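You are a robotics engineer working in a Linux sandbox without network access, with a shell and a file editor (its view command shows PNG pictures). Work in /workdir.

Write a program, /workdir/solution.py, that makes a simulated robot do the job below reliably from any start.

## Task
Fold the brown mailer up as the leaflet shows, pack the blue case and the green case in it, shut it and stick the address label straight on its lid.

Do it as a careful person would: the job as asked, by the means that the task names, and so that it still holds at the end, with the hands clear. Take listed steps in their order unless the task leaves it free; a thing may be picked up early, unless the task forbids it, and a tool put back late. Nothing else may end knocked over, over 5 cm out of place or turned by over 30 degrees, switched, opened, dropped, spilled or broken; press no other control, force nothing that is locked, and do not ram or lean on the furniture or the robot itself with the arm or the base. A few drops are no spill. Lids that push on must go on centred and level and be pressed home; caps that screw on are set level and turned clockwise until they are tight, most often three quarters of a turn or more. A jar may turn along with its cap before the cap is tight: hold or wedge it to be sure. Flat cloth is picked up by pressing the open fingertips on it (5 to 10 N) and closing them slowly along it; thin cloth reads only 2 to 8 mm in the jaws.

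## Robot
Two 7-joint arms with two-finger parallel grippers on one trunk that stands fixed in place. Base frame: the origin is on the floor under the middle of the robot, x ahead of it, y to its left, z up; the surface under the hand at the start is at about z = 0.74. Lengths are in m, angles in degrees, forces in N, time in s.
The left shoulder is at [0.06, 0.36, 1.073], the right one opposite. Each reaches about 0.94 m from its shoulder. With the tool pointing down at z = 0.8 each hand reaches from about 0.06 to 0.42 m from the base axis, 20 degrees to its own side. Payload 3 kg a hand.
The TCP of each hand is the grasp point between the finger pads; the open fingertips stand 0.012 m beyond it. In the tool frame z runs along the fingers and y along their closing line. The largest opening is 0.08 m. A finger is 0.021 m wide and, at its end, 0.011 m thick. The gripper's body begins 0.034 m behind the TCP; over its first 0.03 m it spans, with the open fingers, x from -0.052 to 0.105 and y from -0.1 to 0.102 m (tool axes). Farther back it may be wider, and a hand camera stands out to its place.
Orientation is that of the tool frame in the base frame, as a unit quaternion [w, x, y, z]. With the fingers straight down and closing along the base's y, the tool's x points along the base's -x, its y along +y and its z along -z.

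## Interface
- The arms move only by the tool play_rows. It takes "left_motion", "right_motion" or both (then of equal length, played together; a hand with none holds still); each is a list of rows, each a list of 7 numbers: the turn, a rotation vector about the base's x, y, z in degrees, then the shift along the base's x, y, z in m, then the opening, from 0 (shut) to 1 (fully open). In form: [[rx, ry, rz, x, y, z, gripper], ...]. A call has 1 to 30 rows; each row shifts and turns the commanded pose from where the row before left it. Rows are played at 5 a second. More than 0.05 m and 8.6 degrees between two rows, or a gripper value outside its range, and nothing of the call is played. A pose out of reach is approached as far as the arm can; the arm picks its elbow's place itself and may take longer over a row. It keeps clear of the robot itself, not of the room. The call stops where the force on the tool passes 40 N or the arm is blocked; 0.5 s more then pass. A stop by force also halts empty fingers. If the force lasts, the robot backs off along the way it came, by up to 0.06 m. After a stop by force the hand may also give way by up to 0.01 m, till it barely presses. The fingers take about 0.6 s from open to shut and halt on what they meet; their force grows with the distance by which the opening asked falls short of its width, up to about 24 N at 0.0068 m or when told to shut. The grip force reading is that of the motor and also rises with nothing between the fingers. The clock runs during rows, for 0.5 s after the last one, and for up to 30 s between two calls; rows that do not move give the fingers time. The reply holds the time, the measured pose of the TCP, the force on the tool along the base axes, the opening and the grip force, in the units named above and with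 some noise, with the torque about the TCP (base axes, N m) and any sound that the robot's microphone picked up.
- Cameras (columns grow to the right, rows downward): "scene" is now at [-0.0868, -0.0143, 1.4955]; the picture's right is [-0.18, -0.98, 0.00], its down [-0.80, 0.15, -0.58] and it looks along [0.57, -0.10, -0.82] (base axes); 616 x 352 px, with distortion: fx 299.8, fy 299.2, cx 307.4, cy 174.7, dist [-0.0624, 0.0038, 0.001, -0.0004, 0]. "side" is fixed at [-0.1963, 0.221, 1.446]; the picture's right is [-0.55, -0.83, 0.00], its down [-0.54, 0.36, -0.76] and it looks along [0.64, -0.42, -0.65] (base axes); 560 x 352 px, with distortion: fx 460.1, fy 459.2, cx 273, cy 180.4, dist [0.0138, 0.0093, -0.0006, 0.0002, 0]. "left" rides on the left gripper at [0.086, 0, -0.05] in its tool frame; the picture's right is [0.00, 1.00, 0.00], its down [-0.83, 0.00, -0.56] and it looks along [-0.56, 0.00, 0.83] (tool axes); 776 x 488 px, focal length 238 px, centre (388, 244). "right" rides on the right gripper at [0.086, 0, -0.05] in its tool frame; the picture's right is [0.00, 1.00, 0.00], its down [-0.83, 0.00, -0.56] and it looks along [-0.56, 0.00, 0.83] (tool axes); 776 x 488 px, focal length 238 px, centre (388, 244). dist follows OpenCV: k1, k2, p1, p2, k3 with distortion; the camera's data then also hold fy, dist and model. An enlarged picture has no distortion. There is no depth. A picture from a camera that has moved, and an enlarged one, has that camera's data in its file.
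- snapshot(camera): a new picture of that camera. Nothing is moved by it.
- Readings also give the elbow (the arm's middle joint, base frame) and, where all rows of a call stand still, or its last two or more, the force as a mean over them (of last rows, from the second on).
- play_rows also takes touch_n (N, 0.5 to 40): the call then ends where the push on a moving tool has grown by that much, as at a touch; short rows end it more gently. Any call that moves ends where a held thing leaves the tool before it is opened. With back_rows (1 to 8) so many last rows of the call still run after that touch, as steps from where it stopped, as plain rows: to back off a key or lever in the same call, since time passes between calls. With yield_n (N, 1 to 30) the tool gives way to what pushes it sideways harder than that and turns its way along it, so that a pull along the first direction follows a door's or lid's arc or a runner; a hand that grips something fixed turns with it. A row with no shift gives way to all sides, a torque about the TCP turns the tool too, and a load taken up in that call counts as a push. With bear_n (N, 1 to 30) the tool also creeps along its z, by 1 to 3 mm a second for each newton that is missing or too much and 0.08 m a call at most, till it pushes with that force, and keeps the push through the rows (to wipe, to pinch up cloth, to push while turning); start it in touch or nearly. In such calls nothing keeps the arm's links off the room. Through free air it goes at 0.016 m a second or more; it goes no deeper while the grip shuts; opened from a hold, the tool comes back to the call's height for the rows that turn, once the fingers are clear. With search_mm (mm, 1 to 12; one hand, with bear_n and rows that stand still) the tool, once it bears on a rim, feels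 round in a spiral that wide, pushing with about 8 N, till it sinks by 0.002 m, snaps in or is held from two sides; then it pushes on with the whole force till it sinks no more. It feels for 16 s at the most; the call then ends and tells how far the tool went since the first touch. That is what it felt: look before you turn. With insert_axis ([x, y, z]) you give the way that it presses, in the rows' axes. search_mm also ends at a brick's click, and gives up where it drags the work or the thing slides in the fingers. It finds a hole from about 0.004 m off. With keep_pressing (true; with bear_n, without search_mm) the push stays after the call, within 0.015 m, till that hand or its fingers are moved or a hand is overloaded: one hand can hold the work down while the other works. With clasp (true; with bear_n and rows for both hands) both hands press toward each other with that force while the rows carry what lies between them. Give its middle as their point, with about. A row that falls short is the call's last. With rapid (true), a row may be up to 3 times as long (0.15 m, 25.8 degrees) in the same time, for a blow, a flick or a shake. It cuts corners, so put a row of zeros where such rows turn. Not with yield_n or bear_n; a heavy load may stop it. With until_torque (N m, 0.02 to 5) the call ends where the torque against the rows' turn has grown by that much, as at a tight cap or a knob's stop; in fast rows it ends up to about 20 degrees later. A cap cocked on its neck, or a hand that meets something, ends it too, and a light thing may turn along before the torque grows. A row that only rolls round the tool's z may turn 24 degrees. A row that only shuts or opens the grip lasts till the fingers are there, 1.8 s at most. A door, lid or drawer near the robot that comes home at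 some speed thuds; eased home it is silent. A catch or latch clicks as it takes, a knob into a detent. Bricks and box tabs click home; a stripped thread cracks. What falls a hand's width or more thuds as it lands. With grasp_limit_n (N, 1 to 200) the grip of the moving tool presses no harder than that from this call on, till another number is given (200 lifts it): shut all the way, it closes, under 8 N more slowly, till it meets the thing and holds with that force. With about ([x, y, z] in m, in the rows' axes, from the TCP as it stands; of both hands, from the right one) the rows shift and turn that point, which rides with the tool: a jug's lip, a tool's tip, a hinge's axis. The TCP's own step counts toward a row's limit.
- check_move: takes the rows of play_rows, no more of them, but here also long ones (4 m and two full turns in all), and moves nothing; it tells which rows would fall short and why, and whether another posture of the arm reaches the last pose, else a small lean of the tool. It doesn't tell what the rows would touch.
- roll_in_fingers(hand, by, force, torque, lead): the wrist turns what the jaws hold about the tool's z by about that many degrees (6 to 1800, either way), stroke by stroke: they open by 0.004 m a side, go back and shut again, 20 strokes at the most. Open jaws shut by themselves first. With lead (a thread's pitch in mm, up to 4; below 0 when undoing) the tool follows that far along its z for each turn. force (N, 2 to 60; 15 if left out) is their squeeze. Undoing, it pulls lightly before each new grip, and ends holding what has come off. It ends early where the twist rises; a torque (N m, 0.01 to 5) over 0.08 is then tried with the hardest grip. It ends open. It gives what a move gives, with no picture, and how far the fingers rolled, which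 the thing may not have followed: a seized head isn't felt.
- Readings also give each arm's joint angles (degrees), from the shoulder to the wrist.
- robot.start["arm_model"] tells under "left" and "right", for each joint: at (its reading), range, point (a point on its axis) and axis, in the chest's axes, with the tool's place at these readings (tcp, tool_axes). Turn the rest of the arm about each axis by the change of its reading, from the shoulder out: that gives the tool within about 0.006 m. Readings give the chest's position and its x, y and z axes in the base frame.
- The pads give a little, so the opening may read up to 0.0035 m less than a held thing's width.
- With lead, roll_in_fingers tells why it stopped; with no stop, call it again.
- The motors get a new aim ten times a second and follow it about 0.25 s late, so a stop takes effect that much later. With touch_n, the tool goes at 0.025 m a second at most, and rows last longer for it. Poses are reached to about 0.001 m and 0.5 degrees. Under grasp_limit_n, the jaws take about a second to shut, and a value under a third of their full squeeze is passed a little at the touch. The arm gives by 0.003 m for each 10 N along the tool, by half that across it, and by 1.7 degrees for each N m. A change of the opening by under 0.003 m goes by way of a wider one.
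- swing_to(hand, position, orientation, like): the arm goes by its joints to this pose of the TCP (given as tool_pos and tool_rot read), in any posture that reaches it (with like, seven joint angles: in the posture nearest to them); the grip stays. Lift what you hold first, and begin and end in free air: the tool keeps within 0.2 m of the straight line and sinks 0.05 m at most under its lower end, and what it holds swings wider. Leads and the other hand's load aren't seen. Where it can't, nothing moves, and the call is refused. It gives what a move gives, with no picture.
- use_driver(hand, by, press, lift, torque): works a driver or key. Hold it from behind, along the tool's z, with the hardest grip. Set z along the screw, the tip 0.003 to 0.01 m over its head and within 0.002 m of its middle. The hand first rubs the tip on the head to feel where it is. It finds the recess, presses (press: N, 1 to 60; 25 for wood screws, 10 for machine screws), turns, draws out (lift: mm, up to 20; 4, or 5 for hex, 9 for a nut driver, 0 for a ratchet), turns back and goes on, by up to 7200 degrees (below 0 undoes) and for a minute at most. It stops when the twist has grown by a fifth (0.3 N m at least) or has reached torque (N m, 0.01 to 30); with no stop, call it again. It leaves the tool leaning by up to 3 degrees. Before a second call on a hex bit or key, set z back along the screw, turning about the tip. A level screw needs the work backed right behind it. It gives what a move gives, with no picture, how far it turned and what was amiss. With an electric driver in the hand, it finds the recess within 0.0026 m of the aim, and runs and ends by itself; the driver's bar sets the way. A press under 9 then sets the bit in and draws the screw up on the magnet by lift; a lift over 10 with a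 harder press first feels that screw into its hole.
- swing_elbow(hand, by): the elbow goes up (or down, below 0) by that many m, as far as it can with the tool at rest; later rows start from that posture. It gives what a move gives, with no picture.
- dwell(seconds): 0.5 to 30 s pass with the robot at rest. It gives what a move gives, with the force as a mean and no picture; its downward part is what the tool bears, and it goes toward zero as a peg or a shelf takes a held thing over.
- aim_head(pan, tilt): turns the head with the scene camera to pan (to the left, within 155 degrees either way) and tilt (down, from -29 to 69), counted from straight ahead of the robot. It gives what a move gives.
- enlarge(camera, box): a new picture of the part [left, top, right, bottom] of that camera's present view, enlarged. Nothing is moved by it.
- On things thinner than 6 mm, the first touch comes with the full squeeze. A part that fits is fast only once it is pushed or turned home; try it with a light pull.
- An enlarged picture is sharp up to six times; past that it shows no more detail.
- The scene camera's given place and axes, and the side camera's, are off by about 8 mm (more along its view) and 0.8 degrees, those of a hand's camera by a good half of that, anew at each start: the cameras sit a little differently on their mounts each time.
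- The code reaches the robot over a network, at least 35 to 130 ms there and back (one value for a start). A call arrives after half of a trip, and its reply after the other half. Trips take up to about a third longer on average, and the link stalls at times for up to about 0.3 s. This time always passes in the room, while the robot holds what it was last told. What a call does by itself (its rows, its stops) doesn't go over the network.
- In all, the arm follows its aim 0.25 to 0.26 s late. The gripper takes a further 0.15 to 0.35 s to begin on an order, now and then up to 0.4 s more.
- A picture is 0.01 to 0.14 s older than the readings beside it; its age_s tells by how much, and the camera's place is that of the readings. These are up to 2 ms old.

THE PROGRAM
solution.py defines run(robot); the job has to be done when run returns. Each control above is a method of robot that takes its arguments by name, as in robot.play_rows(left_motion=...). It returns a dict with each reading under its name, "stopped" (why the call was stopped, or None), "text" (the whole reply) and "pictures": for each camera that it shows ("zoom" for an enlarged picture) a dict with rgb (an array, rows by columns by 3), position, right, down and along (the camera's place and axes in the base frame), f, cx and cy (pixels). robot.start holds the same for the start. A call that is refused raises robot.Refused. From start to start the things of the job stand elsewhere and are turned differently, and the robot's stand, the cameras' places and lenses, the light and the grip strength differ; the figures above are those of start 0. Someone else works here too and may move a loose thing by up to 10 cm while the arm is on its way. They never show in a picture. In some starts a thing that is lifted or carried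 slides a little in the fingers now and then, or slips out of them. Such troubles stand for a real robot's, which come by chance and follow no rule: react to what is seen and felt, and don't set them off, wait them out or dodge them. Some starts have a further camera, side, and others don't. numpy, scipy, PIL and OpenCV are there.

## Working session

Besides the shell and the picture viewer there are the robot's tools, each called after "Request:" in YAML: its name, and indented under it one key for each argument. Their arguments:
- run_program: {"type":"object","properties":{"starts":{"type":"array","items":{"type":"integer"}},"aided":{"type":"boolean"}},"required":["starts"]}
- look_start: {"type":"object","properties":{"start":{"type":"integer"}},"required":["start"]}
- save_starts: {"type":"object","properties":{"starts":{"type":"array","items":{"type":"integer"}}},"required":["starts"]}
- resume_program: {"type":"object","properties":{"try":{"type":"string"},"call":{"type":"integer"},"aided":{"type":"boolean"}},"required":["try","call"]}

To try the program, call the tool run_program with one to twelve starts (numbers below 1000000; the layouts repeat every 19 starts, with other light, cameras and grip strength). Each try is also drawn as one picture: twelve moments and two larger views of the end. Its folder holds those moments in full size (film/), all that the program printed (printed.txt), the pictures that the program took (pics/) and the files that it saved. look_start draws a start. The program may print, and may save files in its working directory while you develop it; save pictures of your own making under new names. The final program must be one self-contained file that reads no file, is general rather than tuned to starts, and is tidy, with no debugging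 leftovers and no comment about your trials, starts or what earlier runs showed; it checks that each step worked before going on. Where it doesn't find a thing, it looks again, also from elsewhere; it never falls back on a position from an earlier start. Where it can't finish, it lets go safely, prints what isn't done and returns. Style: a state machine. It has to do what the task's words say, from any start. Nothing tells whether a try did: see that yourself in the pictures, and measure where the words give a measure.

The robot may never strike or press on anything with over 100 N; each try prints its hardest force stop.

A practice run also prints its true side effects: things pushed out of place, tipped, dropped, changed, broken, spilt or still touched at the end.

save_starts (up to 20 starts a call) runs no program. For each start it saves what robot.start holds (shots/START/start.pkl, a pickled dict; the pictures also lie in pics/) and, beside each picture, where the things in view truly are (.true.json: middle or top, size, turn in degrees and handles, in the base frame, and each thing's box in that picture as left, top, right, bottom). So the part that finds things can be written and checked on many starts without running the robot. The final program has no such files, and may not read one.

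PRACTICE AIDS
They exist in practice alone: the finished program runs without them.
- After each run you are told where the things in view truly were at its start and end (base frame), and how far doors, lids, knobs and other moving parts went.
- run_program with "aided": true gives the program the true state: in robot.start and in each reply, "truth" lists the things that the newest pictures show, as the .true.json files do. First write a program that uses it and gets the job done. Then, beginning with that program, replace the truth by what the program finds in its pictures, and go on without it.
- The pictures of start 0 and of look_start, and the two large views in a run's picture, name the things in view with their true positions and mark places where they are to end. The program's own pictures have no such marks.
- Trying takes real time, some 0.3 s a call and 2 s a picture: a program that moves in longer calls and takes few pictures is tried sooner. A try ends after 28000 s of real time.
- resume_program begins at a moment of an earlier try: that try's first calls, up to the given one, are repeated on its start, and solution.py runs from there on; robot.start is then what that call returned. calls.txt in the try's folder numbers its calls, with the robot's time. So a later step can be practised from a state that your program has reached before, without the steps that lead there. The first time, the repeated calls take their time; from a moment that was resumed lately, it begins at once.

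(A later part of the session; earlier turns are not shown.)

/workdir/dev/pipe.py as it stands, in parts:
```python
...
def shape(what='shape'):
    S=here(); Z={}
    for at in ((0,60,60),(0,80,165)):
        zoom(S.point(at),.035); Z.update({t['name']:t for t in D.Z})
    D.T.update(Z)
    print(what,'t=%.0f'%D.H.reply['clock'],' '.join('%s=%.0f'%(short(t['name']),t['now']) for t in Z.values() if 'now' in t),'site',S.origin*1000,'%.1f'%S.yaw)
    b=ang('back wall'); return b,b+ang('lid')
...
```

```bash
cd /workdir/dev; cat mock.py; cat t12.py t14.py
```

```text
"""Offline mock: blank with plastic creases + two floating compliant hands, robot-like API."""
import numpy as np, mujoco, cv2, ast
from scipy.spatial.transform import Rotation as Rot
A=np.array
def arc(cx,cy,r,a0,a1,n=4): return [(cx+r*np.cos(a),cy+r*np.sin(a)) for a in np.radians(np.linspace(a0,a1,n))]
def rect(x0,x1,y0,y1): return [(x0,y0),(x1,y0),(x1,y1),(x0,y1)]
MU=[.85]
P={}  # name: parent, pivot, axis, polys, crease length
P['base']=(None,None,None,[rect(-74.5,74.5,-45.6,45.6)]+[[(s*x,y) for x,y in q] for s in(1,-1) for q in(rect(74.5,83.2,11,45.6),rect(74.5,83.2,-45.6,-11),rect(79.5,83.2,-11,11))],0)
P['fw']=('base',(0,-45.6),(-1,0),[rect(-80,-11,-103.5,-45.6),rect(11,80,-103.5,-45.6),rect(-11,11,-93,-45.6)],160)
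P['bw']=('base',(0,45.6),(1,0),[rect(-80,80,45.6,103.6)],160)
P['lid']=('bw',(0,103.6),(1,0),[rect(-72,72,103.6,191.2)],144)
P['tuck']=('lid',(0,191.2),(1,0),[[(-67.5,191.2),(67.5,191.2)]+arc(47.5,222,20,0,90)+arc(-47.5,222,20,90,180)],135)
for s,n in((1,'r'),(-1,'l')):
    m=lambda q:[(s*x,y) for x,y in q]
    ear=[(80,49),(121,49),(121,86),(97,101.5),(80,101.5)]
    P[n+'fe']=('fw',(s*80,-75),(0,-s),[m([(x,-y) for x,y in ear])],52)
    P[n+'be']=('bw',(s*80,75),(0,-s),[m(ear)],52)
    P[n+'ow']=('base',(s*83.2,0),(0,-s),[m(rect(83.2,141.3,-46.5,46.5))],91)
    P[n+'wt']=(n+'ow',(s*141.3,0),(0,-s),[m(rect(141.3,148,-42.5,42.5))],85)
    P[n+'iw']=(n+'wt',(s*148,0),(0,-s),[m([(148,-42.3),(204.5,-39.5),(204.5,39.5),(148,42.3)]),m(rect(204.5,207.5,-9,9))],85)
    P[n+'w']=('lid',(s*72,145),(0,-s),[m([(72,106),(88,111),(103,121),(114,132),(121,143),(121,167),(72,184)])],78)
FULL={'fw':'front wall','bw':'back wall','lid':'lid','tuck':'tuck flap'}
for n,w in(('r','right'),('l','left')): FULL.update({n+'fe':w+' front ear',n+'be':w+' back ear',n+'ow':w+' outer wall',n+'wt':w+' wall top',n+'iw':w+' inner wall',n+'w':w+' lid wing'})
SETX=[0,14,21,31,40,58,88,113,132,141,147,180,400]; SETY=[0,0,4,10,15.5,27,44.5,59,72,78,83,104,320]
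MX=[0,6,12,21,40,88,147,400]; MY=[0,.042,.065,.095,.135,.185,.23,.26]
def vs(v): return ' '.join('%.6f'%x for x in np.ravel(v))
def build(c,yaw,edge,cases):
    meshes=[]
    def mesh(v): meshes.append('<mesh name="m%d" vertex="%s"/>'%(len(meshes),vs(A(v)/1000))); return 'm%d'%(len(meshes)-1)
    def panel(n):
        par,piv,ax,polys,L=P[n]
        s='<body name="%s" %s>'%(n,'pos="%f %f 0.7415" euler="0 0 %f"'%(c[0],c[1],yaw) if par is None else '')
        s+='<joint type="free" damping="0.00002"/>' if par is None else '<joint name="%s" pos="%s" axis="%s" armature="0.00001" damping="%f" range="-170 178"/>'%(n,vs(A([*piv,0])/1000),vs([*ax,0]),L*1e-5)
        for i,q in enumerate(polys): s+='<geom name="%s.%d" type="mesh" mesh="%s" density="150" friction="0.45" rgba=".8 .6 .38 1"/>'%(n,i,mesh([(x,y,z) for x,y in q for z in(-1.5,1.5)]))
        if n=='base': s+='<site name="rslot" pos=".0765 0 0" size=".001"/><site name="lslot" pos="-.0765 0 0" size=".001"/>'
        if n[1:]=='iw': s+='<site name="%s" pos="%f 0 0" size=".001"/>'%(n,.206 if n[0]=='r' else -.206)
        return s+''.join(panel(k) for k in P if P[k][0]==n)+'</body>'
    def hand(h,y):
        g=lambda n,v,col,mu=MU[0]:'<body gravcomp="1"><geom name="%s.%s" type="mesh" mesh="%s" mass=".001" priority="1" friction="%f .004" condim="4" rgba="%s 1" contype="%d" conaffinity="%d"/></body>'%(h,n,mesh(v),mu,col,2 if h=='left' else 4,5 if h=='left' else 3)
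        box=lambda x,y,z:[(a,b,c_) for a in x for b in y for c_ in z]
        s='<body name="%s" pos="0.45 %f 1.02" quat="0 0 1 0" gravcomp="1"><joint type="free"/><inertial pos="0 0 0" mass="3" diaginertia=".03 .03 .03"/>'%(h,y)
        s+=g('body',[(a*t,b*w,z) for t,w,z in((14,98,-34),(20,102,-40),(23,102,-60),(27,100,-85),(27,80,-110)) for a in(1,-1) for b in(1,-1)],'.9 .9 .9',.6)
        s+=g('block',box((-52,-20),(-13,13),(-46,-83)),'.6 .6 .9',.6)
        Rc=Rot.from_euler('y',-34,degrees=True).as_matrix()
        s+=g('cam',A(box((-12.5,12.5),(-12.5,12.5),(-12.5,12.5)))@Rc.T+[95,0,-67],'.9 .3 .3',.6)
        s+=g('stick',[(x,b,z+d) for x,z in((30,-97),(85,-72)) for b in(-6,6) for d in(-5,5)],'.5 .3 .3',.6)
        s+=g('link7',[(x,y_,z) for x,y_ in arc(0,0,45,0,330,12) for z in(-110,-260)],'.8 .8 .8',.6)
        for k in(1,-1):
            s+='<body name="%s%d" gravcomp="1"><joint name="%s%d" type="slide" axis="0 %d 0" range="0 .04" damping="60" armature=".5"/><inertial pos="0 0 0" mass=".05" diaginertia="1e-5 1e-5 1e-5"/>'%(h,k,h,k,k)
            s+=g('fin%d'%k,[(a*t,k*y_,z) for t,ys,z in((8.75,(1.2,11),12),(10.5,(1.5,25),-23),(10.5,(1.5,26),-36)) for a in(1,-1) for y_ in ys],'.35 .35 .35')
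            s+=g('pad%d'%k,box((-8.5,8.5),(0,8*k),(-6,11.2)),'.15 .15 .15')+'</body>'
        return s+'</body>'
    body=panel('base')+hand('left',.25)+hand('right',-.3)
    for i,(x,y,z,a) in enumerate(cases): body+='<body name="case%d" pos="%f %f %f" euler="0 0 %f"><freejoint/><geom name="case%d." type="box" size=".049 .026 .008" mass=".05" friction=".45" rgba="%s 1"/></body>'%(i,x,y,z,a,i,('.2 .3 .9','.2 .8 .4')[i])
    ex=''.join('<exclude body1="%s1" body2="%s-1"/>'%(h,h) for h in('left','right'))+'<exclude body1="row" body2="riw"/><exclude body1="low" body2="liw"/>'*0
    eq=''.join('<joint joint1="%s1" joint2="%s-1" solref=".004 1" solimp=".999 .9999 .001"/>'%(h,h) for h in('left','right'))
    eq+=''.join('<connect site1="%siw" site2="%sslot" active="false" solref=".01 1"/>'%(n,n) for n in 'rl')
    return mujoco.MjModel.from_xml_string('''<mujoco><option timestep="0.002" integrator="implicitfast" cone="elliptic" impratio="100"/>
<default><geom solref=".005 1" solimp=".98 .995 .001"/></default><asset>%s</asset><worldbody>
<geom name="table." type="box" size=".4 .9 .02" pos="%f 0 .72" priority="1" friction=".3" rgba=".55 .62 .66 1"/>%s</worldbody><contact>%s</contact><equality>%s</equality></mujoco>'''%(''.join(meshes),edge+.4,body,ex,eq))
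class Mock:
    class Refused(Exception): pass
    def __init__(s,c=(.5,0),yaw=-90,edge=.35,cases=(),law='plateau',seed=0,sets=None,gain=1,dahl=1.,now=None):
        s.m=m=build(c,yaw,edge,cases); s.d=d=mujoco.MjData(m); s.rng=np.random.default_rng(seed); s.law=law; s.nc=len(cases)
        s.J=[n for n in P if n!='base']; s.jid=A([m.joint(n).id for n in s.J]); s.qa=m.jnt_qposadr[s.jid]; s.L=A([P[n][4] for n in s.J])/160*gain
        s.peak=np.zeros(len(s.J))+14.; s.rest=np.zeros(len(s.J)); s.latch={'r':False,'l':False}
        for n,v in (sets or {}).items():
            i=s.J.index(n); s.rest[i]=v; s.peak[i]=max(14,np.interp(abs(v),SETY[1:],SETX[1:])); d.qpos[s.qa[i]]=np.radians(v)
        for n,v in (now or {}).items(): d.qpos[s.qa[s.J.index(n)]]=np.radians(v)
        s.dahl=np.sign(s.rest)*dahl; s.th=np.degrees(d.qpos[s.qa])
        s.H={}
        for h in('left','right'):
            b=m.body(h); da=m.jnt_dofadr[b.jntadr[0]]; m.dof_damping[da:da+3]=170; m.dof_damping[da+3:da+6]=2
            f=[m.joint(h+k).id for k in('1','-1')]; d.qpos[m.jnt_qposadr[f]]=.04
            s.H[h]=dict(b=b.id,da=da,qa=m.jnt_qposadr[b.jntadr[0]],fq=m.jnt_qposadr[f],fd=m.jnt_dofadr[f],g=1.,lim=24.,keep=False,F=np.zeros(3),T=np.zeros(3),gf=0,off=np.zeros(3))
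        for h,H in s.H.items(): H['p'],H['R']=s.pose(h); H['ap'],H['aR']=s.pose(h)
        s.frames=[]; s.film=0; s.touch={}; s.sounds=[]; s.hi=np.zeros(len(s.J)); s.view=dict(); s.maxF=0
        s.step(.3); s.start=s.reply(None); s.start['arm_model']=ast.literal_eval(open('/workdir/runs/002_start4/printed.txt').read().split('\n')[1]); s.start['pictures']={}
    def pose(s,h): b=s.H[h]['b']; return s.d.xpos[b].copy(),s.d.xmat[b].reshape(3,3).copy()
    def creases(s):
        th=np.degrees(s.d.qpos[s.qa]); s.hi=np.maximum(s.hi,th)
        s.peak=np.maximum(s.peak,abs(th)); e=s.peak-np.interp(s.peak,SETX,SETY)
        s.rest=np.clip(s.rest,th-e,th+e)
        band=.5+.1*abs(s.rest); s.dahl=np.clip(s.dahl-(th-s.th)/2.5,-1,1); s.th=th
        k=np.interp(s.peak,MX,MY)/(e+2*band)
        s.m.jnt_stiffness[s.jid]=k*s.L*57.3; s.m.qpos_spring[s.qa]=np.radians(s.rest+band*(s.dahl-np.sign(s.rest)))
        for i,n in enumerate('rl'):
            if not s.latch[n] and th[s.J.index(n+'iw')]>50 and np.linalg.norm(s.d.site_xpos[s.m.site(n+'iw').id]-s.d.site_xpos[s.m.site(n+'slot').id])<.003: s.latch[n]=True; s.sounds.append('a click'); s.d.eq_active[2+i]=1
    def step(s,T,fn=None):
        m,d=s.m,s.d; n=max(1,int(round(T/.008))); e=np.zeros(3); q=np.zeros(4); q2=np.zeros(4)
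        for i in range(n):
            if fn: fn((i+1)/n)
            for h,H in s.H.items():
                p,R=s.pose(h); H['ap']+=(H['p']-H['ap'])*.06; mujoco.mju_mat2Quat(q,(H['R']@H['aR'].T).ravel()); mujoco.mju_quat2Vel(e,q,1)
                mujoco.mju_axisAngle2Quat(q2,e/(np.linalg.norm(e)+1e-12),np.linalg.norm(e)*.06); M=np.zeros(9); mujoco.mju_quat2Mat(M,q2); H['aR']=M.reshape(3,3)@H['aR']
                mujoco.mju_mat2Quat(q,(H['aR']@R.T).ravel()); mujoco.mju_quat2Vel(e,q,1)
                F=2600*(H['ap']+H['off']-p); Tq=34*e; d.xfrc_applied[H['b']]=[*F,*Tq]; v=d.qvel[H['da']:H['da']+6]
                H['F']=H['F']*.8+.2*(170*v[:3]-F); H['T']=H['T']*.8+.2*(2*R@v[3:]-Tq)
                w=d.qpos[H['fq']].sum(); H['gf']=np.clip((H['g']*.08-w)*3500,-H['lim'],24); d.qfrc_applied[H['fd']]=H['gf']; m.dof_damping[H['fd']]=300
            s.creases()
            mujoco.mj_step(m,d,4)
            if i%5==0:
                f=np.zeros(6)
                for j in range(d.ncon):
                    a,b=sorted([m.geom(int(g)).name for g in d.contact[j].geom],key=lambda x:not x.startswith(('left','right')))
                    if a.startswith(('left','right')):
                        mujoco.mj_contactForce(m,d,j,f); k=a[0].upper()+a.split('.')[1][:3]+'-'+(b if b.startswith(('left','right')) else b.split('.')[0]); s.touch[k]=max(s.touch.get(k,0),f[0])
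            if s.film and d.time>=s.nextf: s.nextf+=s.film; s.shot()
    def ang(s): return dict(zip(s.J,np.degrees(s.d.qpos[s.qa])))
    def truth(s):
        b=s.m.body('base').id; R=s.d.xmat[b].reshape(3,3)
        T=[dict(name='brown mailer',centre=s.d.xpos[b].tolist(),yaw=np.degrees(np.arctan2(R[1,0],R[0,0])),tilt=np.degrees(np.arccos(min(1,R[2,2]))),exact=True)]
        for i in range(s.nc):
            b=s.m.body('case%d'%i).id; R=s.d.xmat[b].reshape(3,3); T.append(dict(name='case',centre=s.d.xpos[b].tolist(),yaw=np.degrees(np.arctan2(R[1,0],R[0,0]))))
        return T+[dict(name='brown mailer '+FULL[n],now=a) for n,a in s.ang().items()]
    def reply(s,stopped):
        r=dict(clock=round(s.d.time,1),stopped=stopped,text='\n'.join('sound: '+x for x in s.sounds),truth=s.truth(),pictures={}); s.sounds=[]
        r['chest position']=[0,0,1.0723]; r['chest axes']=np.eye(3).tolist()
        for h,H in s.H.items():
            p,R=s.pose(h); q=Rot.from_matrix(R).as_quat()
            r.update({h+'_tool_pos':p-H['off'],h+'_tool_rot':[q[3],*q[:3]],h+'_force':H['F'].copy(),h+'_ft_torque':H['T'].copy(),h+'_gripper_width':s.d.qpos[H['fq']].sum(),h+'_gripper_force':abs(H['gf']),h+'_joint angles':H.get('q',[-30,0,0,120,0,50,0])})
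        return r
    def reset(s,h): H=s.H[h]; H['p'],H['R']=s.pose(h); H['p']=H['p']-H['off']; H['keep']=False
    def play_rows(s,left_motion=None,right_motion=None,touch_n=None,bear_n=None,keep_pressing=False,grasp_limit_n=None,rapid=False,insert_axis=None):
        rows={h:A(v,float) for h,v in(('left',left_motion),('right',right_motion)) if v is not None}; N=len(next(iter(rows.values()))); assert N<=30; stop=None
        for h,v in rows.items():
            assert (np.linalg.norm(v[:,:3],axis=1)<=8.6).all() and (np.linalg.norm(v[:,3:6],axis=1)<=.05).all() and (v[:,6]>=0).all() and (v[:,6]<=1).all()
            if s.H[h]['keep']: s.reset(h)
            if grasp_limit_n: s.H[h]['lim']=min(24,grasp_limit_n)
        F0={h:s.H[h]['F'].copy() for h in rows}
        for i in range(N):
            T=max(.2,max(np.linalg.norm(v[i,3:6]) for v in rows.values())/.025) if touch_n else .2
            for h,v in rows.items():
                if not v[i,:6].any() and abs(v[i,6]-s.H[h]['g'])>.04: T=max(T,.9)
            n=int(round(T/.04))
            for k in range(n):
                for h,v in rows.items():
                    H=s.H[h]; H['p']=H['p']+v[i,3:6]/n; H['R']=Rot.from_rotvec(v[i,:3]/n,degrees=True).as_matrix()@H['R']; H['g']=v[i,6]
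                    if bear_n: z=H['R'][:,2] if insert_axis is None else A(insert_axis); H['p']=H['p']+z*(.016 if -H['F']@z<.4 and not v[i,:6].any() else np.clip((bear_n+H['F']@z)*.001,-.02,.02))*.04
                    if touch_n and np.linalg.norm(H['F']-F0[h])>touch_n: stop='touch'
                for H in s.H.values():
                    s.maxF=max(s.maxF,np.linalg.norm(H['F']))
                    if np.linalg.norm(H['F'])>40: stop='force'
                if stop: break
                s.step(.04)
            if stop: break
        if stop:
            for h in s.H:
                if stop=='force' or not s.H[h]['keep']: s.reset(h)
        s.step(.5); r=s.reply(stop)
        if bear_n:
            for h in rows:
                if keep_pressing: s.H[h]['keep']=True
        return r
    def dwell(s,seconds): s.step(seconds); return s.reply(None)
    def swing_to(s,hand,position,orientation,like=None):
        H=s.H[hand]; H['q']=like; s.d.qpos[H['qa']:H['qa']+7]=[*position,*orientation]; mujoco.mj_forward(s.m,s.d); H['p'],H['R']=s.pose(hand); H['ap'],H['aR']=s.pose(hand); H['keep']=False; s.step(.1); return s.reply(None)
    def snapshot(s,camera): return dict(truth=s.truth(),pictures={},text='',stopped=None)
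    enlarge=lambda s,camera,box:s.snapshot(camera)
    def log(s,t=''):
        a=s.ang(); T=s.truth()[0]
        print('%-10s t=%.0f'%(t,s.d.time),' '.join('%s=%.0f%s'%(n,a[n],'(%.0f)'%h if h>a[n]+6 else '') for n,h in zip(s.J,s.hi) if abs(a[n])>1.5 or h>8),'| at %.1f %.1f z%.1f yaw%.1f tilt%.0f'%(*(A(T['centre'])*1000-[500,0,741.5]),T['yaw']+90,T['tilt']),'latch' *sum(s.latch.values()),'|',' '.join('%s:%.0f'%kv for kv in s.touch.items() if kv[1]>.15))
        s.touch={}; s.hi=np.degrees(s.d.qpos[s.qa])
    def roll(s,dt,**view): s.film=dt; s.nextf=s.d.time; s.view=view
    def shot(s,**kw):
        v=dict(az=-25,el=25,at=(.52,0,.81),size=.42,W=300,Hh=230); v.update(s.view); v.update(kw); W,Hh=v['W'],v['Hh']
        az,el=np.radians([v['az'],v['el']]); f=A([np.cos(el)*np.cos(az),-np.cos(el)*np.sin(az),-np.sin(el)]); r=np.cross(f,[0,0,1]); r/=np.linalg.norm(r); dn=np.cross(f,r); D=1.5
        u,w=np.meshgrid((np.arange(W)-W/2)/W*v['size']/D,(np.arange(Hh)-Hh/2)/W*v['size']/D); V=(f+u[...,None]*r+w[...,None]*dn).reshape(-1,3); V/=np.linalg.norm(V,axis=1)[:,None]
        g=np.zeros(len(V),np.int32); dist=np.zeros(len(V)); nr=np.zeros(len(V)*3)
        mujoco.mj_multiRay(s.m,s.d,A(v['at'])-D*f,V.ravel(),None,1,-1,g,dist,nr,len(V),5)
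        sh=.45+.55*abs(nr.reshape(-1,3)@A([-.5,.3,.81])); im=(s.m.geom_rgba[g,2::-1]*sh[:,None]*255*(g>=0)[:,None]).reshape(Hh,W,3); bid=s.m.geom_bodyid[g].reshape(Hh,W)
        im[1:][bid[1:]!=bid[:-1]]*=.4; im[:,1:][bid[:,1:]!=bid[:,:-1]]*=.4; im=im.astype('u1').copy(); cv2.putText(im,'%.1f'%s.d.time,(2,12),0,.45,(0,255,255),1); s.frames.append(im)
    def save(s,cols=5,path='/tmp/m.png'):
        F=s.frames+[s.frames[0]*0]*(-len(s.frames)%cols); cv2.imwrite(path,np.vstack([np.hstack(F[i:i+cols]) for i in range(0,len(F),cols)]))
if __name__=='__main__':
    import time
    t=time.time(); r=Mock(sets=dict(fw=80,bw=80,rfe=90,rbe=90,riw=20)); r.step(1); print(time.time()-t); r.log(); t=time.time(); r.shot(size=.8); r.shot(az=60); print(time.time()-t); r.save(2)
exec(open('/workdir/dev/t.py').read())
def lid():
    a=shape(); return vec(WALL_Y+WALL*cos(a['bw']),HINGE_Z+WALL*sin(a['bw'])),a['bw']+a['lid']
def f(err,film=False):
    r,H,F=boxed(err); QUIET[0]=False
    F.hold_wall(here(-1)); r.log('hold')
    if film: r.roll(.55,az=0,el=89,size=.3,at=(.54,-.08,.83)); r.nextf+=2.5
    try: F.fold_wing(here(),*lid()); r.log('end')
    finally:
        if r.frames: r.frames=r.frames[:20]; r.save(5)
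par(f,eval(sys.argv[1]))
exec(open('/workdir/dev/t.py').read())
def f(err,film=False,kw={}):
    r,H,F=boxed(err,packed=True,**{**dict(rw=100,lw=100),**kw}); QUIET[0]=False
    F.hold_corner(here(-1))
    if film: r.roll(film,az=-90,el=0,size=.34,at=(.53,0,.86)); r.nextf+=3
    try:
        a=shape(); b,l=a['bw'],a['bw']+a['lid']
        F.crease_tuck(here(),np.degrees(np.arctan2(WALL*sin(b)+LID*sin(l),WALL*cos(b)+LID*cos(l)))); r.log('creased')
        a=shape(); S=here(); F.tip_lid(S,max(a['bw'],0),a['bw']+a['lid']); F.let_go(S.facing(-1)); r.log('free'); F.tuck_in(S,a['bw']); r.log('end')
    finally:
        if r.frames: r.frames=r.frames[:30]; r.save(6)
par(f,eval(sys.argv[1]))
```

```bash
cd /workdir; ls runs/056_start8/pics; python dev/mont.py 056_start8 3 0.8 : zoom
```

```text
000_left.json
000_left.png
000_right.json
000_right.png
000_scene.json
000_scene.png
000_side.json
000_side.png
001_scene.json
001_scene.png
006_right.json
006_right.png
008_right.json
008_right.png
009_scene.json
009_scene.png
010_zoom.json
010_zoom.png
012_right.json
012_right.png
013_zoom.json
013_zoom.png
015_right.json
015_right.png
018_right.json
018_right.png
020_right.json
020_right.png
022_right.json
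022_right.png
023_zoom.json
023_zoom.png
026_right.json
026_right.png
028_right.json
028_right.png
029_zoom.json
029_zoom.png
031_right.json
031_right.png
032_zoom.json
032_zoom.png
035_right.json
035_right.png
036_zoom.json
036_zoom.png
038_right.json
038_right.png
039_zoom.json
039_zoom.png
041_right.json
041_right.png
042_zoom.json
042_zoom.png
045_right.json
045_right.png
047_right.json
047_right.png
048_zoom.json
048_zoom.png
/workdir/runs/056_start8 9
```

View /tmp/m.png

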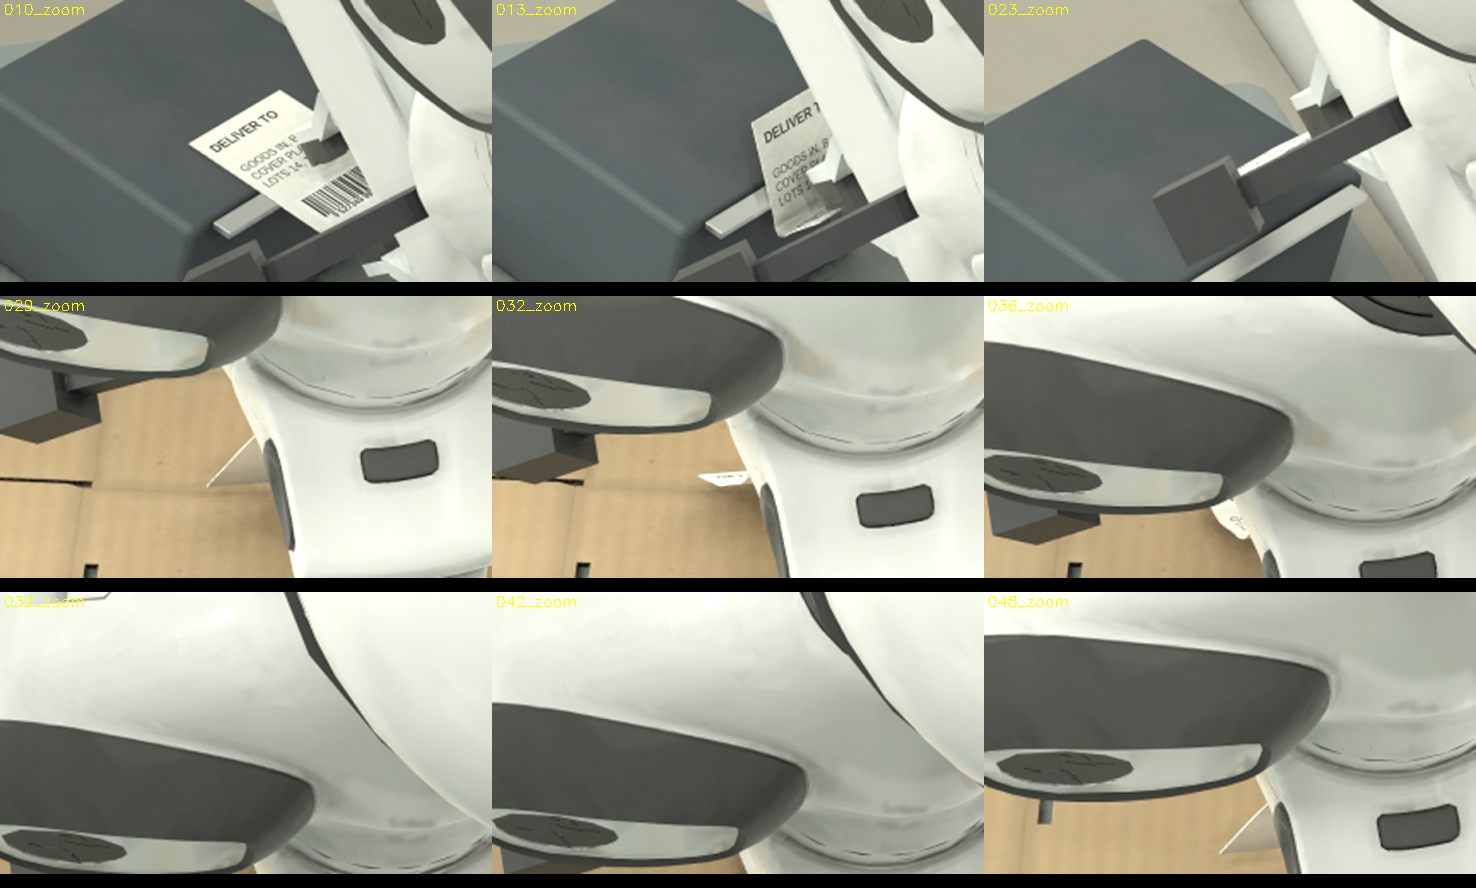

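```bash
cd /workdir; cut -c1-420 runs/056_start8/printed.txt | head -60
```

```text
swing -15 0.031491061050806346 0.21957825107545068
travel   t=5 r p[351.5 154.  251.8] e[ 0.7 -0.1 -0.2] F[-0.7  1.3 -0.4] T[-0.2 -3.2  3. ] w30.2 q[-10   1   2 138  90   9 -28] elbow[ 15. -38. 139.] 
hover    t=6 r p[352.  154.3 109.3] e[1.2 0.2 0.4] F[ 0.5 -0.6  2.8] T[-3.2 -3.9  0. ] w30.2 
    [{'name': 'address label', 'centre': [0.65, -0.473, 0.815], 'size': [0.05, 0.066, 0.0], 'yaw': -63.0, 'tilt': 0, 'foot_top_z': [0.815, 0.816]}]
at       t=9 r p[327.4 179.1  83.5] e[-1.1 -0.6 -0.4] F[-0.8 -0.3 -0.2] T[ 1.2 -0.7  2. ] w30.2 
    [{'name': 'address label', 'centre': [0.65, -0.473, 0.815], 'size': [0.05, 0.066, 0.0], 'yaw': -63.0, 'tilt': 0, 'foot_top_z': [0.815, 0.816]}]
shut     t=12 r p[327.6 179.2  83.3] e[-1.  -0.5 -0.6] F[ 0.2 -0.6  0.4] T[ 2.2  3.6 -5. ] w0.0 
    [{'name': 'address label', 'centre': [0.64, -0.479, 0.824], 'size': [0.05, 0.066, 0.0], 'yaw': -63.0, 'tilt': 60, 'foot_top_z': [0.804, 0.843]}]
None
peel     t=13 r p[325.6 182.2  93.4] e[-1.6  0.9 -0.5] F[-0.2  0.5  0. ] T[-0.2  1.  -1. ] w0.0 
    [{'name': 'address label', 'centre': [0.651, -0.474, 0.823], 'size': [0.05, 0.066, 0.0], 'yaw': -63.0, 'tilt': 17, 'foot_top_z': [0.814, 0.831]}]
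None
peel     t=15 r p[325.6 183.5 106.1] e[ 0.3 -0.   0.2] F[-0.3  0.7  0.4] T[-2.9 -0.7 -1. ] w0.0 
    [{'name': 'address label', 'centre': [0.653, -0.473, 0.829], 'size': [0.05, 0.066, 0.0], 'yaw': -63.0, 'tilt': 23, 'foot_top_z': [0.815, 0.843]}]
None
peel     t=17 r p[322.9 185.4 119.2] e[-0.3 -0.4 -0.7] F[-0.  -0.3  0.4] T[1.5 2.4 0. ] w0.0 
    [{'name': 'address label', 'centre': [0.654, -0.474, 0.836], 'size': [0.05, 0.066, 0.0], 'yaw': -63.0, 'tilt': 39, 'foot_top_z': [0.815, 0.858]}]
None
peel     t=18 r p[323.5 187.8 142.2] e[ 0.2  2.  -1.7] F[ 0.1  0.  -0.4] T[ 0.7  1.2 -1. ] w0.0 
    [{'name': 'address label', 'centre': [0.65, -0.476, 0.855], 'size': [0.05, 0.066, 0.0], 'yaw': -63.0, 'tilt': 52, 'foot_top_z': [0.829, 0.881]}]
over     t=23 r p[  0.8  25.5 179.4] e[-0.5  0.6 -1.4] F[ 0.5 -1.   0.1] T[ 1.5 -1.7  0. ] w0.0 
    [{'name': 'address label', 'centre': [0.565, -0.124, 0.888], 'size': [0.05, 0.066, 0.0], 'yaw': -83.0, 'tilt': 65, 'foot_top_z': [0.853, 0.923]}]
near     t=25 r p[ 0.5 25.5 70.1] e[-0.8  0.6 -0.2] F[-0.1 -0.8  0.2] T[ 4.1 -0.   0. ] w0.0 
    [{'name': 'address label', 'centre': [0.564, -0.125, 0.778], 'size': [0.05, 0.066, 0.0], 'yaw': -83.0, 'tilt': 65, 'foot_top_z': [0.743, 0.812]}]
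None
lay      t=27 r p[ 2.9 18.9 57.3] e[-0.1  1.1 -0.7] F[-0.2  0.6  0.1] T[-1.9 -0.5  0. ] w0.0 
    [{'name': 'address label', 'centre': [0.566, -0.125, 0.772], 'size': [0.05, 0.066, 0.0], 'yaw': -83.0, 'tilt': 49, 'foot_top_z': [0.743, 0.8]}]
None
lay      t=29 r p[ 7.   6.5 43.4] e[ 0.8  1.6 -1.4] F[ 0.6 -0.2 -0.8] T[-1.2  0.7  3. ] w0.0 
    [{'name': 'address label', 'centre': [0.556, -0.127, 0.765], 'size': [0.05, 0.066, 0.0], 'yaw': -83.0, 'tilt': 34, 'foot_top_z': [0.743, 0.787]}]
stopped in row 6 (right hand): the force on the tool passed its limit at 40 N (the readings are from after the stop); the commanded pose is now the measured one
lay      t=31 r p[ 9.5 -1.8 27.5] e[0. 0. 0.] F[ 1.1 -0.9  1.1] T[0.7 5.3 4. ] w0.0 
    [{'name': 'address label', 'centre': [0.55, -0.128, 0.757], 'size': [0.05, 0.066, 0.0], 'yaw': -84.0, 'tilt': 12, 'foot_top_z': [0.743, 0.771]}]
open     t=33 r p[ 8.4 -1.  33.6] e[-1.1  0.8  1.1] F[-0.2  0.   0.1] T[-1.9 -4.6 -2. ] w14.1 
    [{'name': 'address label', 'centre': [0.542, -0.128, 0.757], 'size': [0.05, 0.066, 0.0], 'yaw': -84.0, 'tilt': 13, 'foot_top_z': [0.743, 0.771]}]
back     t=36 r p[ 13.6 -26.5  32.3] e[-1.9 -0.5 -0.2] F[-0.2 -0.4 -0.8] T[ 0.5 -1.9 -2. ] w14.1 
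    [{'name': 'address label', 'centre': [0.517, -0.128, 0.757], 'size': [0.05, 0.066, 0.0], 'yaw': -84.0, 'tilt': 12, 'foot_top_z': [0.743, 0.771]}]
up       t=37 r p[ 12.2 -26.1  82.8] e[-3.4 -0.1  0.3] F[-0.3  0.1  0.9] T[-1.9 -4.6  1. ] w14.1 
    [{'name': 'address label', 'centre': [0.505, -0.126, 0.787], 'size': [0.05, 0.066, 0.0], 'yaw': -84.0, 'tilt': 65, 'foot_top_z': [0.752, 0.821]}]
```

```bash
cd /workdir; python - <<'E'
import cv2,numpy as np
fs=['008','012','015','018','022','026','028','031','035','038','041','047']
ims=[]
for f in fs:
    im=cv2.imread('runs/056_start8/pics/%s_right.png'%f)[90:330,268:508]
    im=cv2.resize(im,None,fx=1.55,fy=1.55,interpolation=cv2.INTER_CUBIC); cv2.putText(im,f,(3,15),0,.5,(0,255,255),1); ims.append(im)
cv2.imwrite('/tmp/m.png',np.vstack([np.hstack(ims[i:i+4]) for i in range(0,12,4)]))
E
```

```text
(no output)
```

View /tmp/m.png

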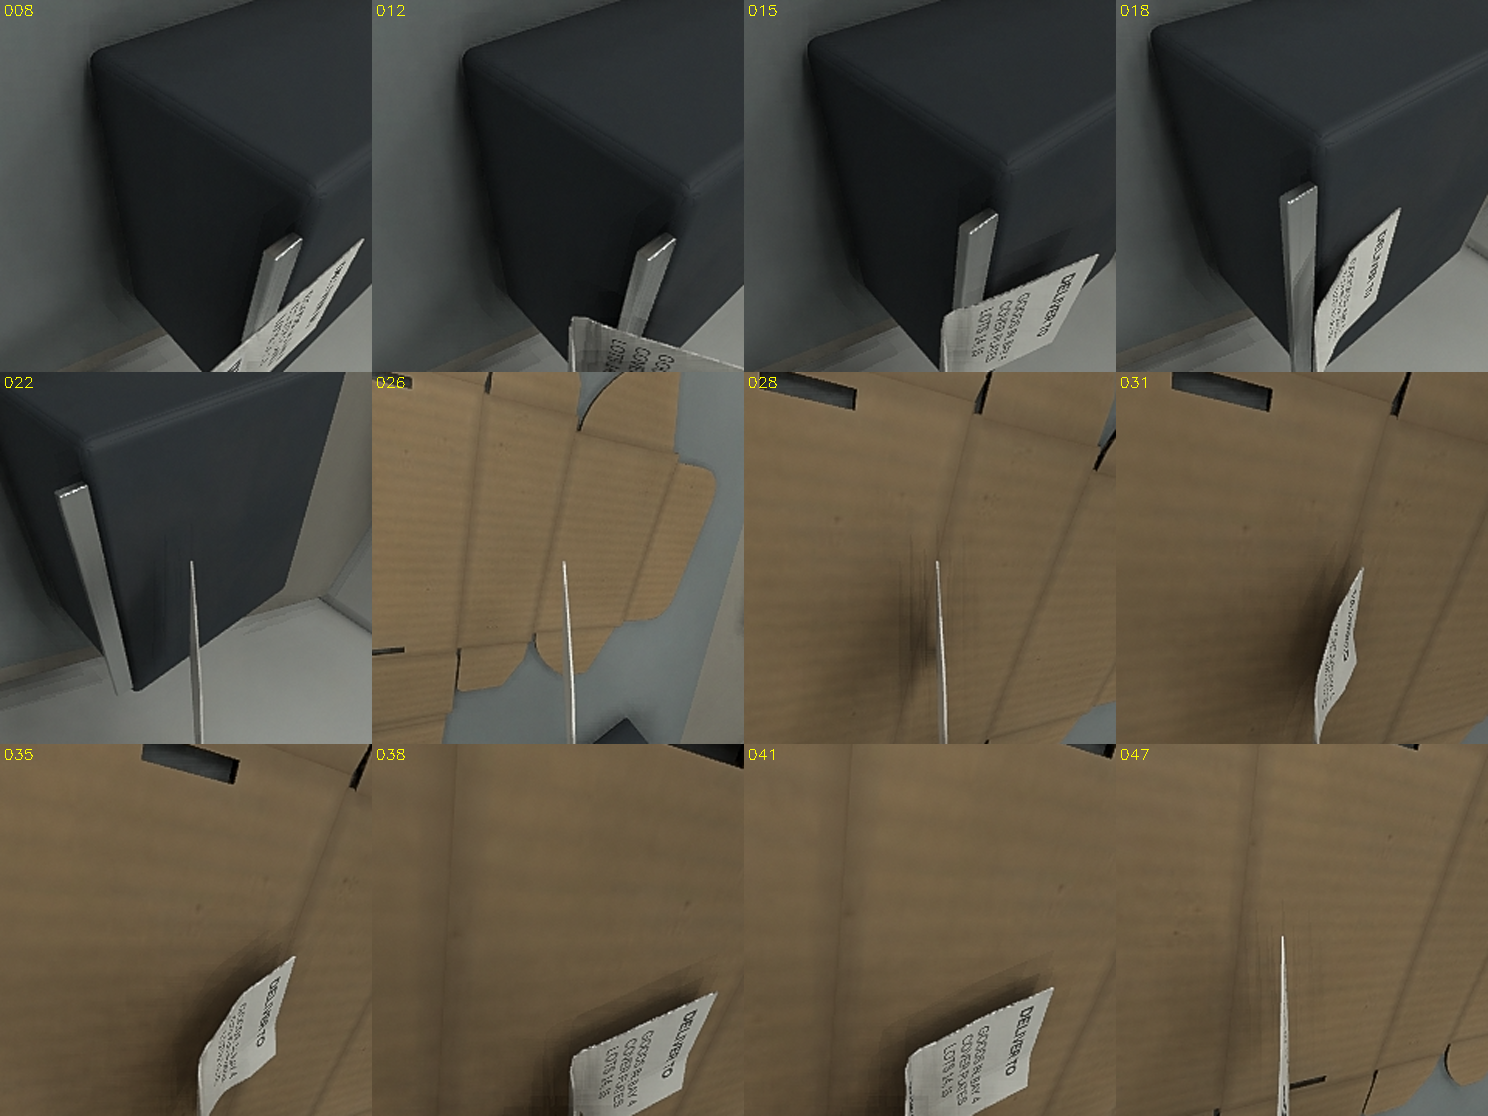

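```bash
cd /workdir; python - <<'E'
import cv2,numpy as np
fs=['035','038','041','045']
ims=[]
for f in fs:
    im=cv2.imread('runs/056_start8/pics/%s_right.png'%f)
    cv2.putText(im,f,(3,15),0,.5,(0,255,255),1); ims.append(im)
cv2.imwrite('/tmp/m.png',np.vstack([np.hstack(ims[i:i+2]) for i in range(0,4,2)]))
E
cat runs/056_start8/calls.txt | cut -c1-200 | sed -n 28,50p; ls runs/056_start8
```

```text
28 27.3 s snapshot
29 27.5 s enlarge
30 29.1 s play_rows
31 29.2 s snapshot
32 29.4 s enlarge
33 31.4 s play_rows
34 31.5 s snapshot
35 31.7 s enlarge
36 32.9 s play_rows
37 33.1 s snapshot
38 33.2 s enlarge
39 35.7 s play_rows
40 35.8 s snapshot
41 36.9 s play_rows
42 37.0 s snapshot
43 37.1 s enlarge
calls.txt
film
film.png
pics
printed.txt
solution.py
```

View /tmp/m.png

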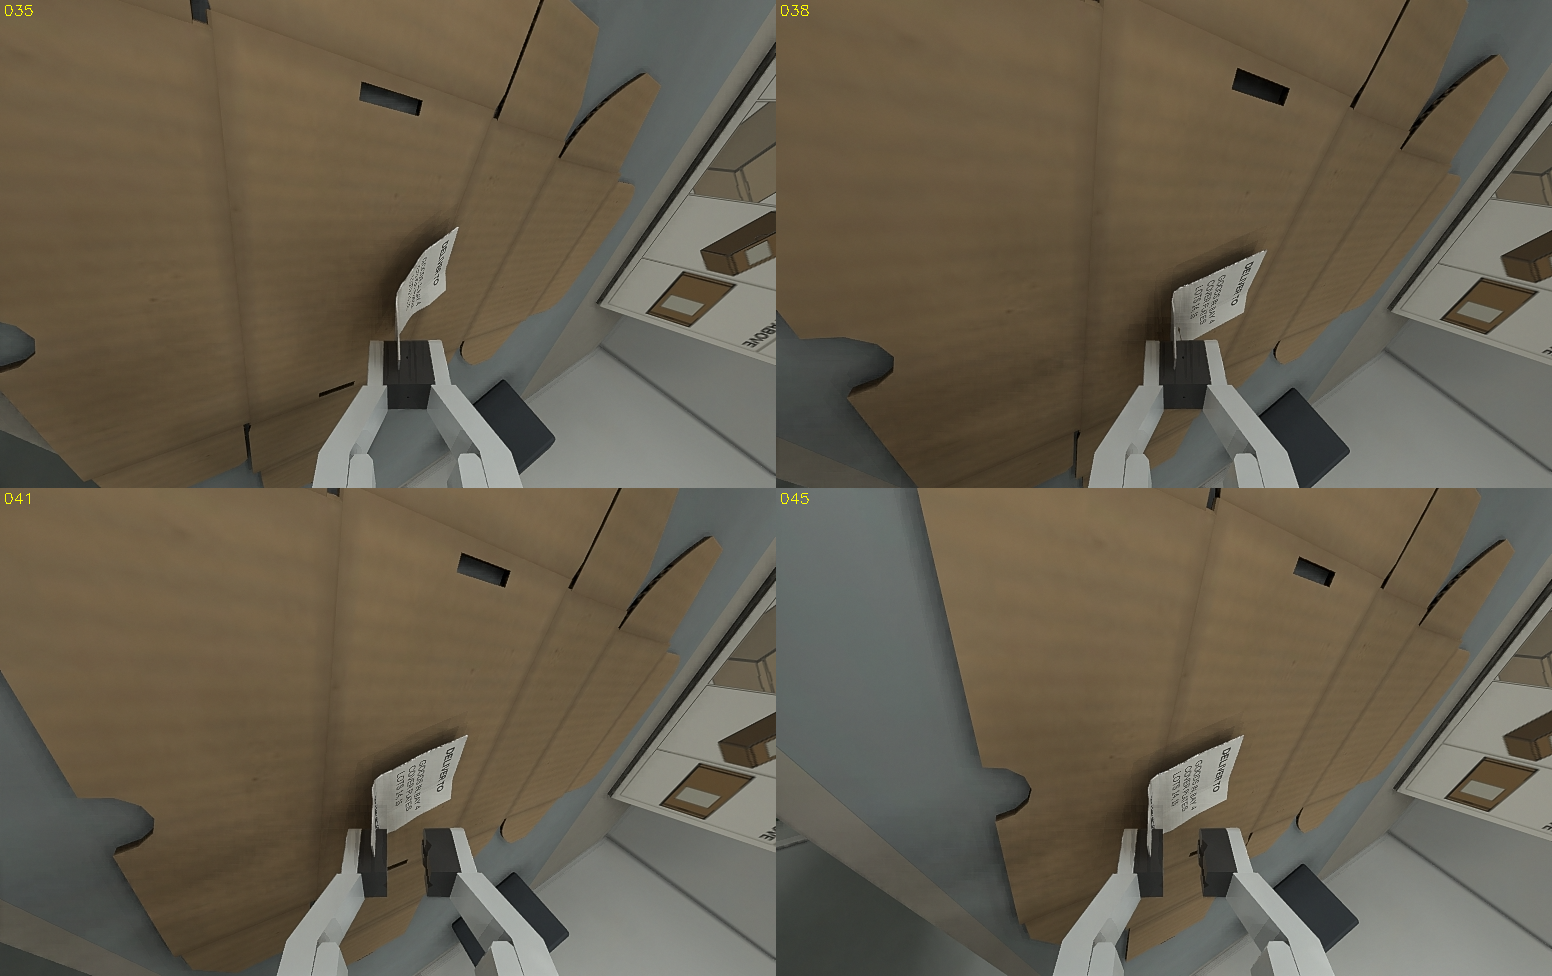

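```bash
cd /workdir; cat runs/056_start8/pics/038_right.json; echo; python - <<'E'
import pickle,numpy as np
from scipy.spatial.transform import Rotation as R
for k in range(19):
    s=pickle.load(open(f'shots/{k}/start.pkl','rb'))
    out=[]
    for h in('left','right'):
        p=s['pictures'][h]; w,x,y,z=s[h+'_tool_rot']; M=R.from_quat([x,y,z,w]).as_matrix()
        out.append('%s %s f%.0f %s'%(np.round(M.T@(np.array(p['position'])-s[h+'_tool_pos'])*1000),np.round(M.T@p['along'],2),p['f'],p['rgb'].shape[:2]))
    print(k,*out,list(s['pictures']),s['pictures']['scene']['rgb'].shape[:2],round(s['pictures']['scene']['f']))
E
```

```text
{"position": [0.5023, -0.0428, 0.8136], "right": [0.8976, 0.0021, 0.4407], "down": [-0.2459, -0.8274, 0.5049], "along": [0.3657, -0.5616, -0.7422], "f": 237.6, "cx": 388.0, "cy": 244.0, "age_s": 0.019}
0 [ 86.   2. -49.] [-0.56  0.    0.83] f238 (488, 776) [ 86.  -1. -49.] [-0.56  0.    0.83] f238 (488, 776) ['scene', 'right', 'left', 'side'] (352, 616) 300
1 [ 87.   1. -50.] [-0.56 -0.    0.83] f238 (488, 776) [ 86.   0. -50.] [-0.56  0.    0.83] f238 (488, 776) ['scene', 'right', 'left', 'side'] (352, 616) 274
2 [ 86.   1. -50.] [-0.56 -0.    0.83] f238 (488, 776) [ 87.  -1. -49.] [-0.56  0.    0.83] f238 (488, 776) ['scene', 'right', 'left', 'side'] (352, 616) 258
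3 [ 87.   0. -49.] [-0.56 -0.    0.83] f238 (488, 776) [ 88.  -1. -51.] [-0.56 -0.    0.83] f238 (488, 776) ['scene', 'right', 'left', 'side'] (352, 616) 319
4 [ 86.  -0. -50.] [-0.56 -0.    0.83] f238 (488, 776) [ 86.   0. -52.] [-0.56  0.    0.83] f238 (488, 776) ['scene', 'right', 'left', 'side'] (352, 616) 301
5 [ 86.   1. -49.] [-0.56  0.    0.83] f238 (488, 776) [ 86.  -0. -50.] [-0.56  0.    0.83] f238 (488, 776) ['scene', 'right', 'left', 'side'] (352, 616) 251
6 [ 85.   0. -48.] [-0.56  0.    0.83] f238 (488, 776) [ 88.  -2. -50.] [-0.56 -0.    0.83] f238 (488, 776) ['scene', 'right', 'left', 'side'] (352, 616) 292
7 [ 87.  -2. -48.] [-0.56  0.    0.83] f238 (488, 776) [ 86.  -0. -51.] [-0.56  0.    0.83] f238 (488, 776) ['scene', 'right', 'left', 'side'] (352, 616) 314
8 [ 86.   0. -51.] [-0.56  0.    0.83] f238 (488, 776) [ 87.   1. -51.] [-0.56 -0.    0.83] f238 (488, 776) ['scene', 'right', 'left', 'side'] (352, 616) 262
9 [ 86.   2. -49.] [-0.56  0.    0.83] f238 (488, 776) [ 87.   1. -50.] [-0.56 -0.    0.83] f238 (488, 776) ['scene', 'right', 'left', 'side'] (352, 616) 305
10 [ 86.  -0. -49.] [-0.56  0.    0.83] f238 (488, 776) [ 87.   1. -51.] [-0.56  0.    0.83] f238 (488, 776) ['scene', 'right', 'left', 'side'] (352, 616) 297
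11 [ 88.   1. -49.] [-0.56 -0.    0.83] f238 (488, 776) [ 86.   1. -51.] [-0.56 -0.    0.83] f238 (488, 776) ['scene', 'right', 'left', 'side'] (352, 616) 312
12 [ 85.  -0. -50.] [-0.56  0.    0.83] f238 (488, 776) [ 85.  -2. -49.] [-0.56 -0.    0.83] f238 (488, 776) ['scene', 'right', 'left', 'side'] (352, 616) 302
13 [ 86.   1. -49.] [-0.56  0.    0.83] f238 (488, 776) [ 86.  -0. -50.] [-0.56 -0.    0.83] f238 (488, 776) ['scene', 'right', 'left', 'side'] (352, 616) 290
14 [ 86.  -0. -49.] [-0.56 -0.    0.83] f238 (488, 776) [ 86.   1. -52.] [-0.56  0.    0.83] f238 (488, 776) ['scene', 'right', 'left', 'side'] (352, 616) 300
15 [ 86.   1. -49.] [-0.56 -0.    0.83] f238 (488, 776) [ 86.  -0. -50.] [-0.56  0.    0.83] f238 (488, 776) ['scene', 'right', 'left', 'side'] (352, 616) 261
16 [ 85.  -0. -50.] [-0.56  0.    0.83] f238 (488, 776) [ 85.   0. -50.] [-0.56  0.    0.83] f238 (488, 776) ['scene', 'right', 'left', 'side'] (352, 616) 250
17 [ 87.   0. -49.] [-0.56  0.    0.83] f238 (488, 776) [ 86.   0. -50.] [-0.56  0.    0.83] f238 (488, 776) ['scene', 'right', 'left', 'side'] (352, 616) 290
18 [ 85.  -0. -51.] [-0.56 -0.    0.83] f238 (488, 776) [ 85.   1. -49.] [-0.56  0.    0.83] f238 (488, 776) ['scene', 'right', 'left', 'side'] (352, 616) 297
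```

```bash
cd /workdir; python - <<'E'
import pickle,numpy as np,cv2
from scipy.spatial.transform import Rotation as R
T=[]
for k in (0,4,8,12):
    s=pickle.load(open(f'shots/{k}/start.pkl','rb'))
    h='right'; p=s['pictures'][h]; w,x,y,z=s[h+'_tool_rot']; M=R.from_quat([x,y,z,w]).as_matrix()
    im=cv2.resize(p['rgb'][260:488,200:580,::-1].copy(),None,fx=2,fy=2,interpolation=cv2.INTER_CUBIC)
    for a in(8.75,-8.75):
      for b in(40,-40,51,-51):
        for c in(12,-6):
            d=np.array(s[h+'_tool_pos'])+M@np.array([a,b,c])/1000-p['position']; z=d@p['along']
            u=p['f']*(d@p['right'])/z+p['cx']; v=p['f']*(d@p['down'])/z+p['cy']
            cv2.circle(im,(int((u-200)*2),int((v-260)*2)),2,(0,0,255) if a>0 else (0,255,0),-1)
    T.append(im)
cv2.imwrite('/tmp/m.png',np.vstack([np.hstack(T[:2]),np.hstack(T[2:])]))
E
```

```text
(no output)
```

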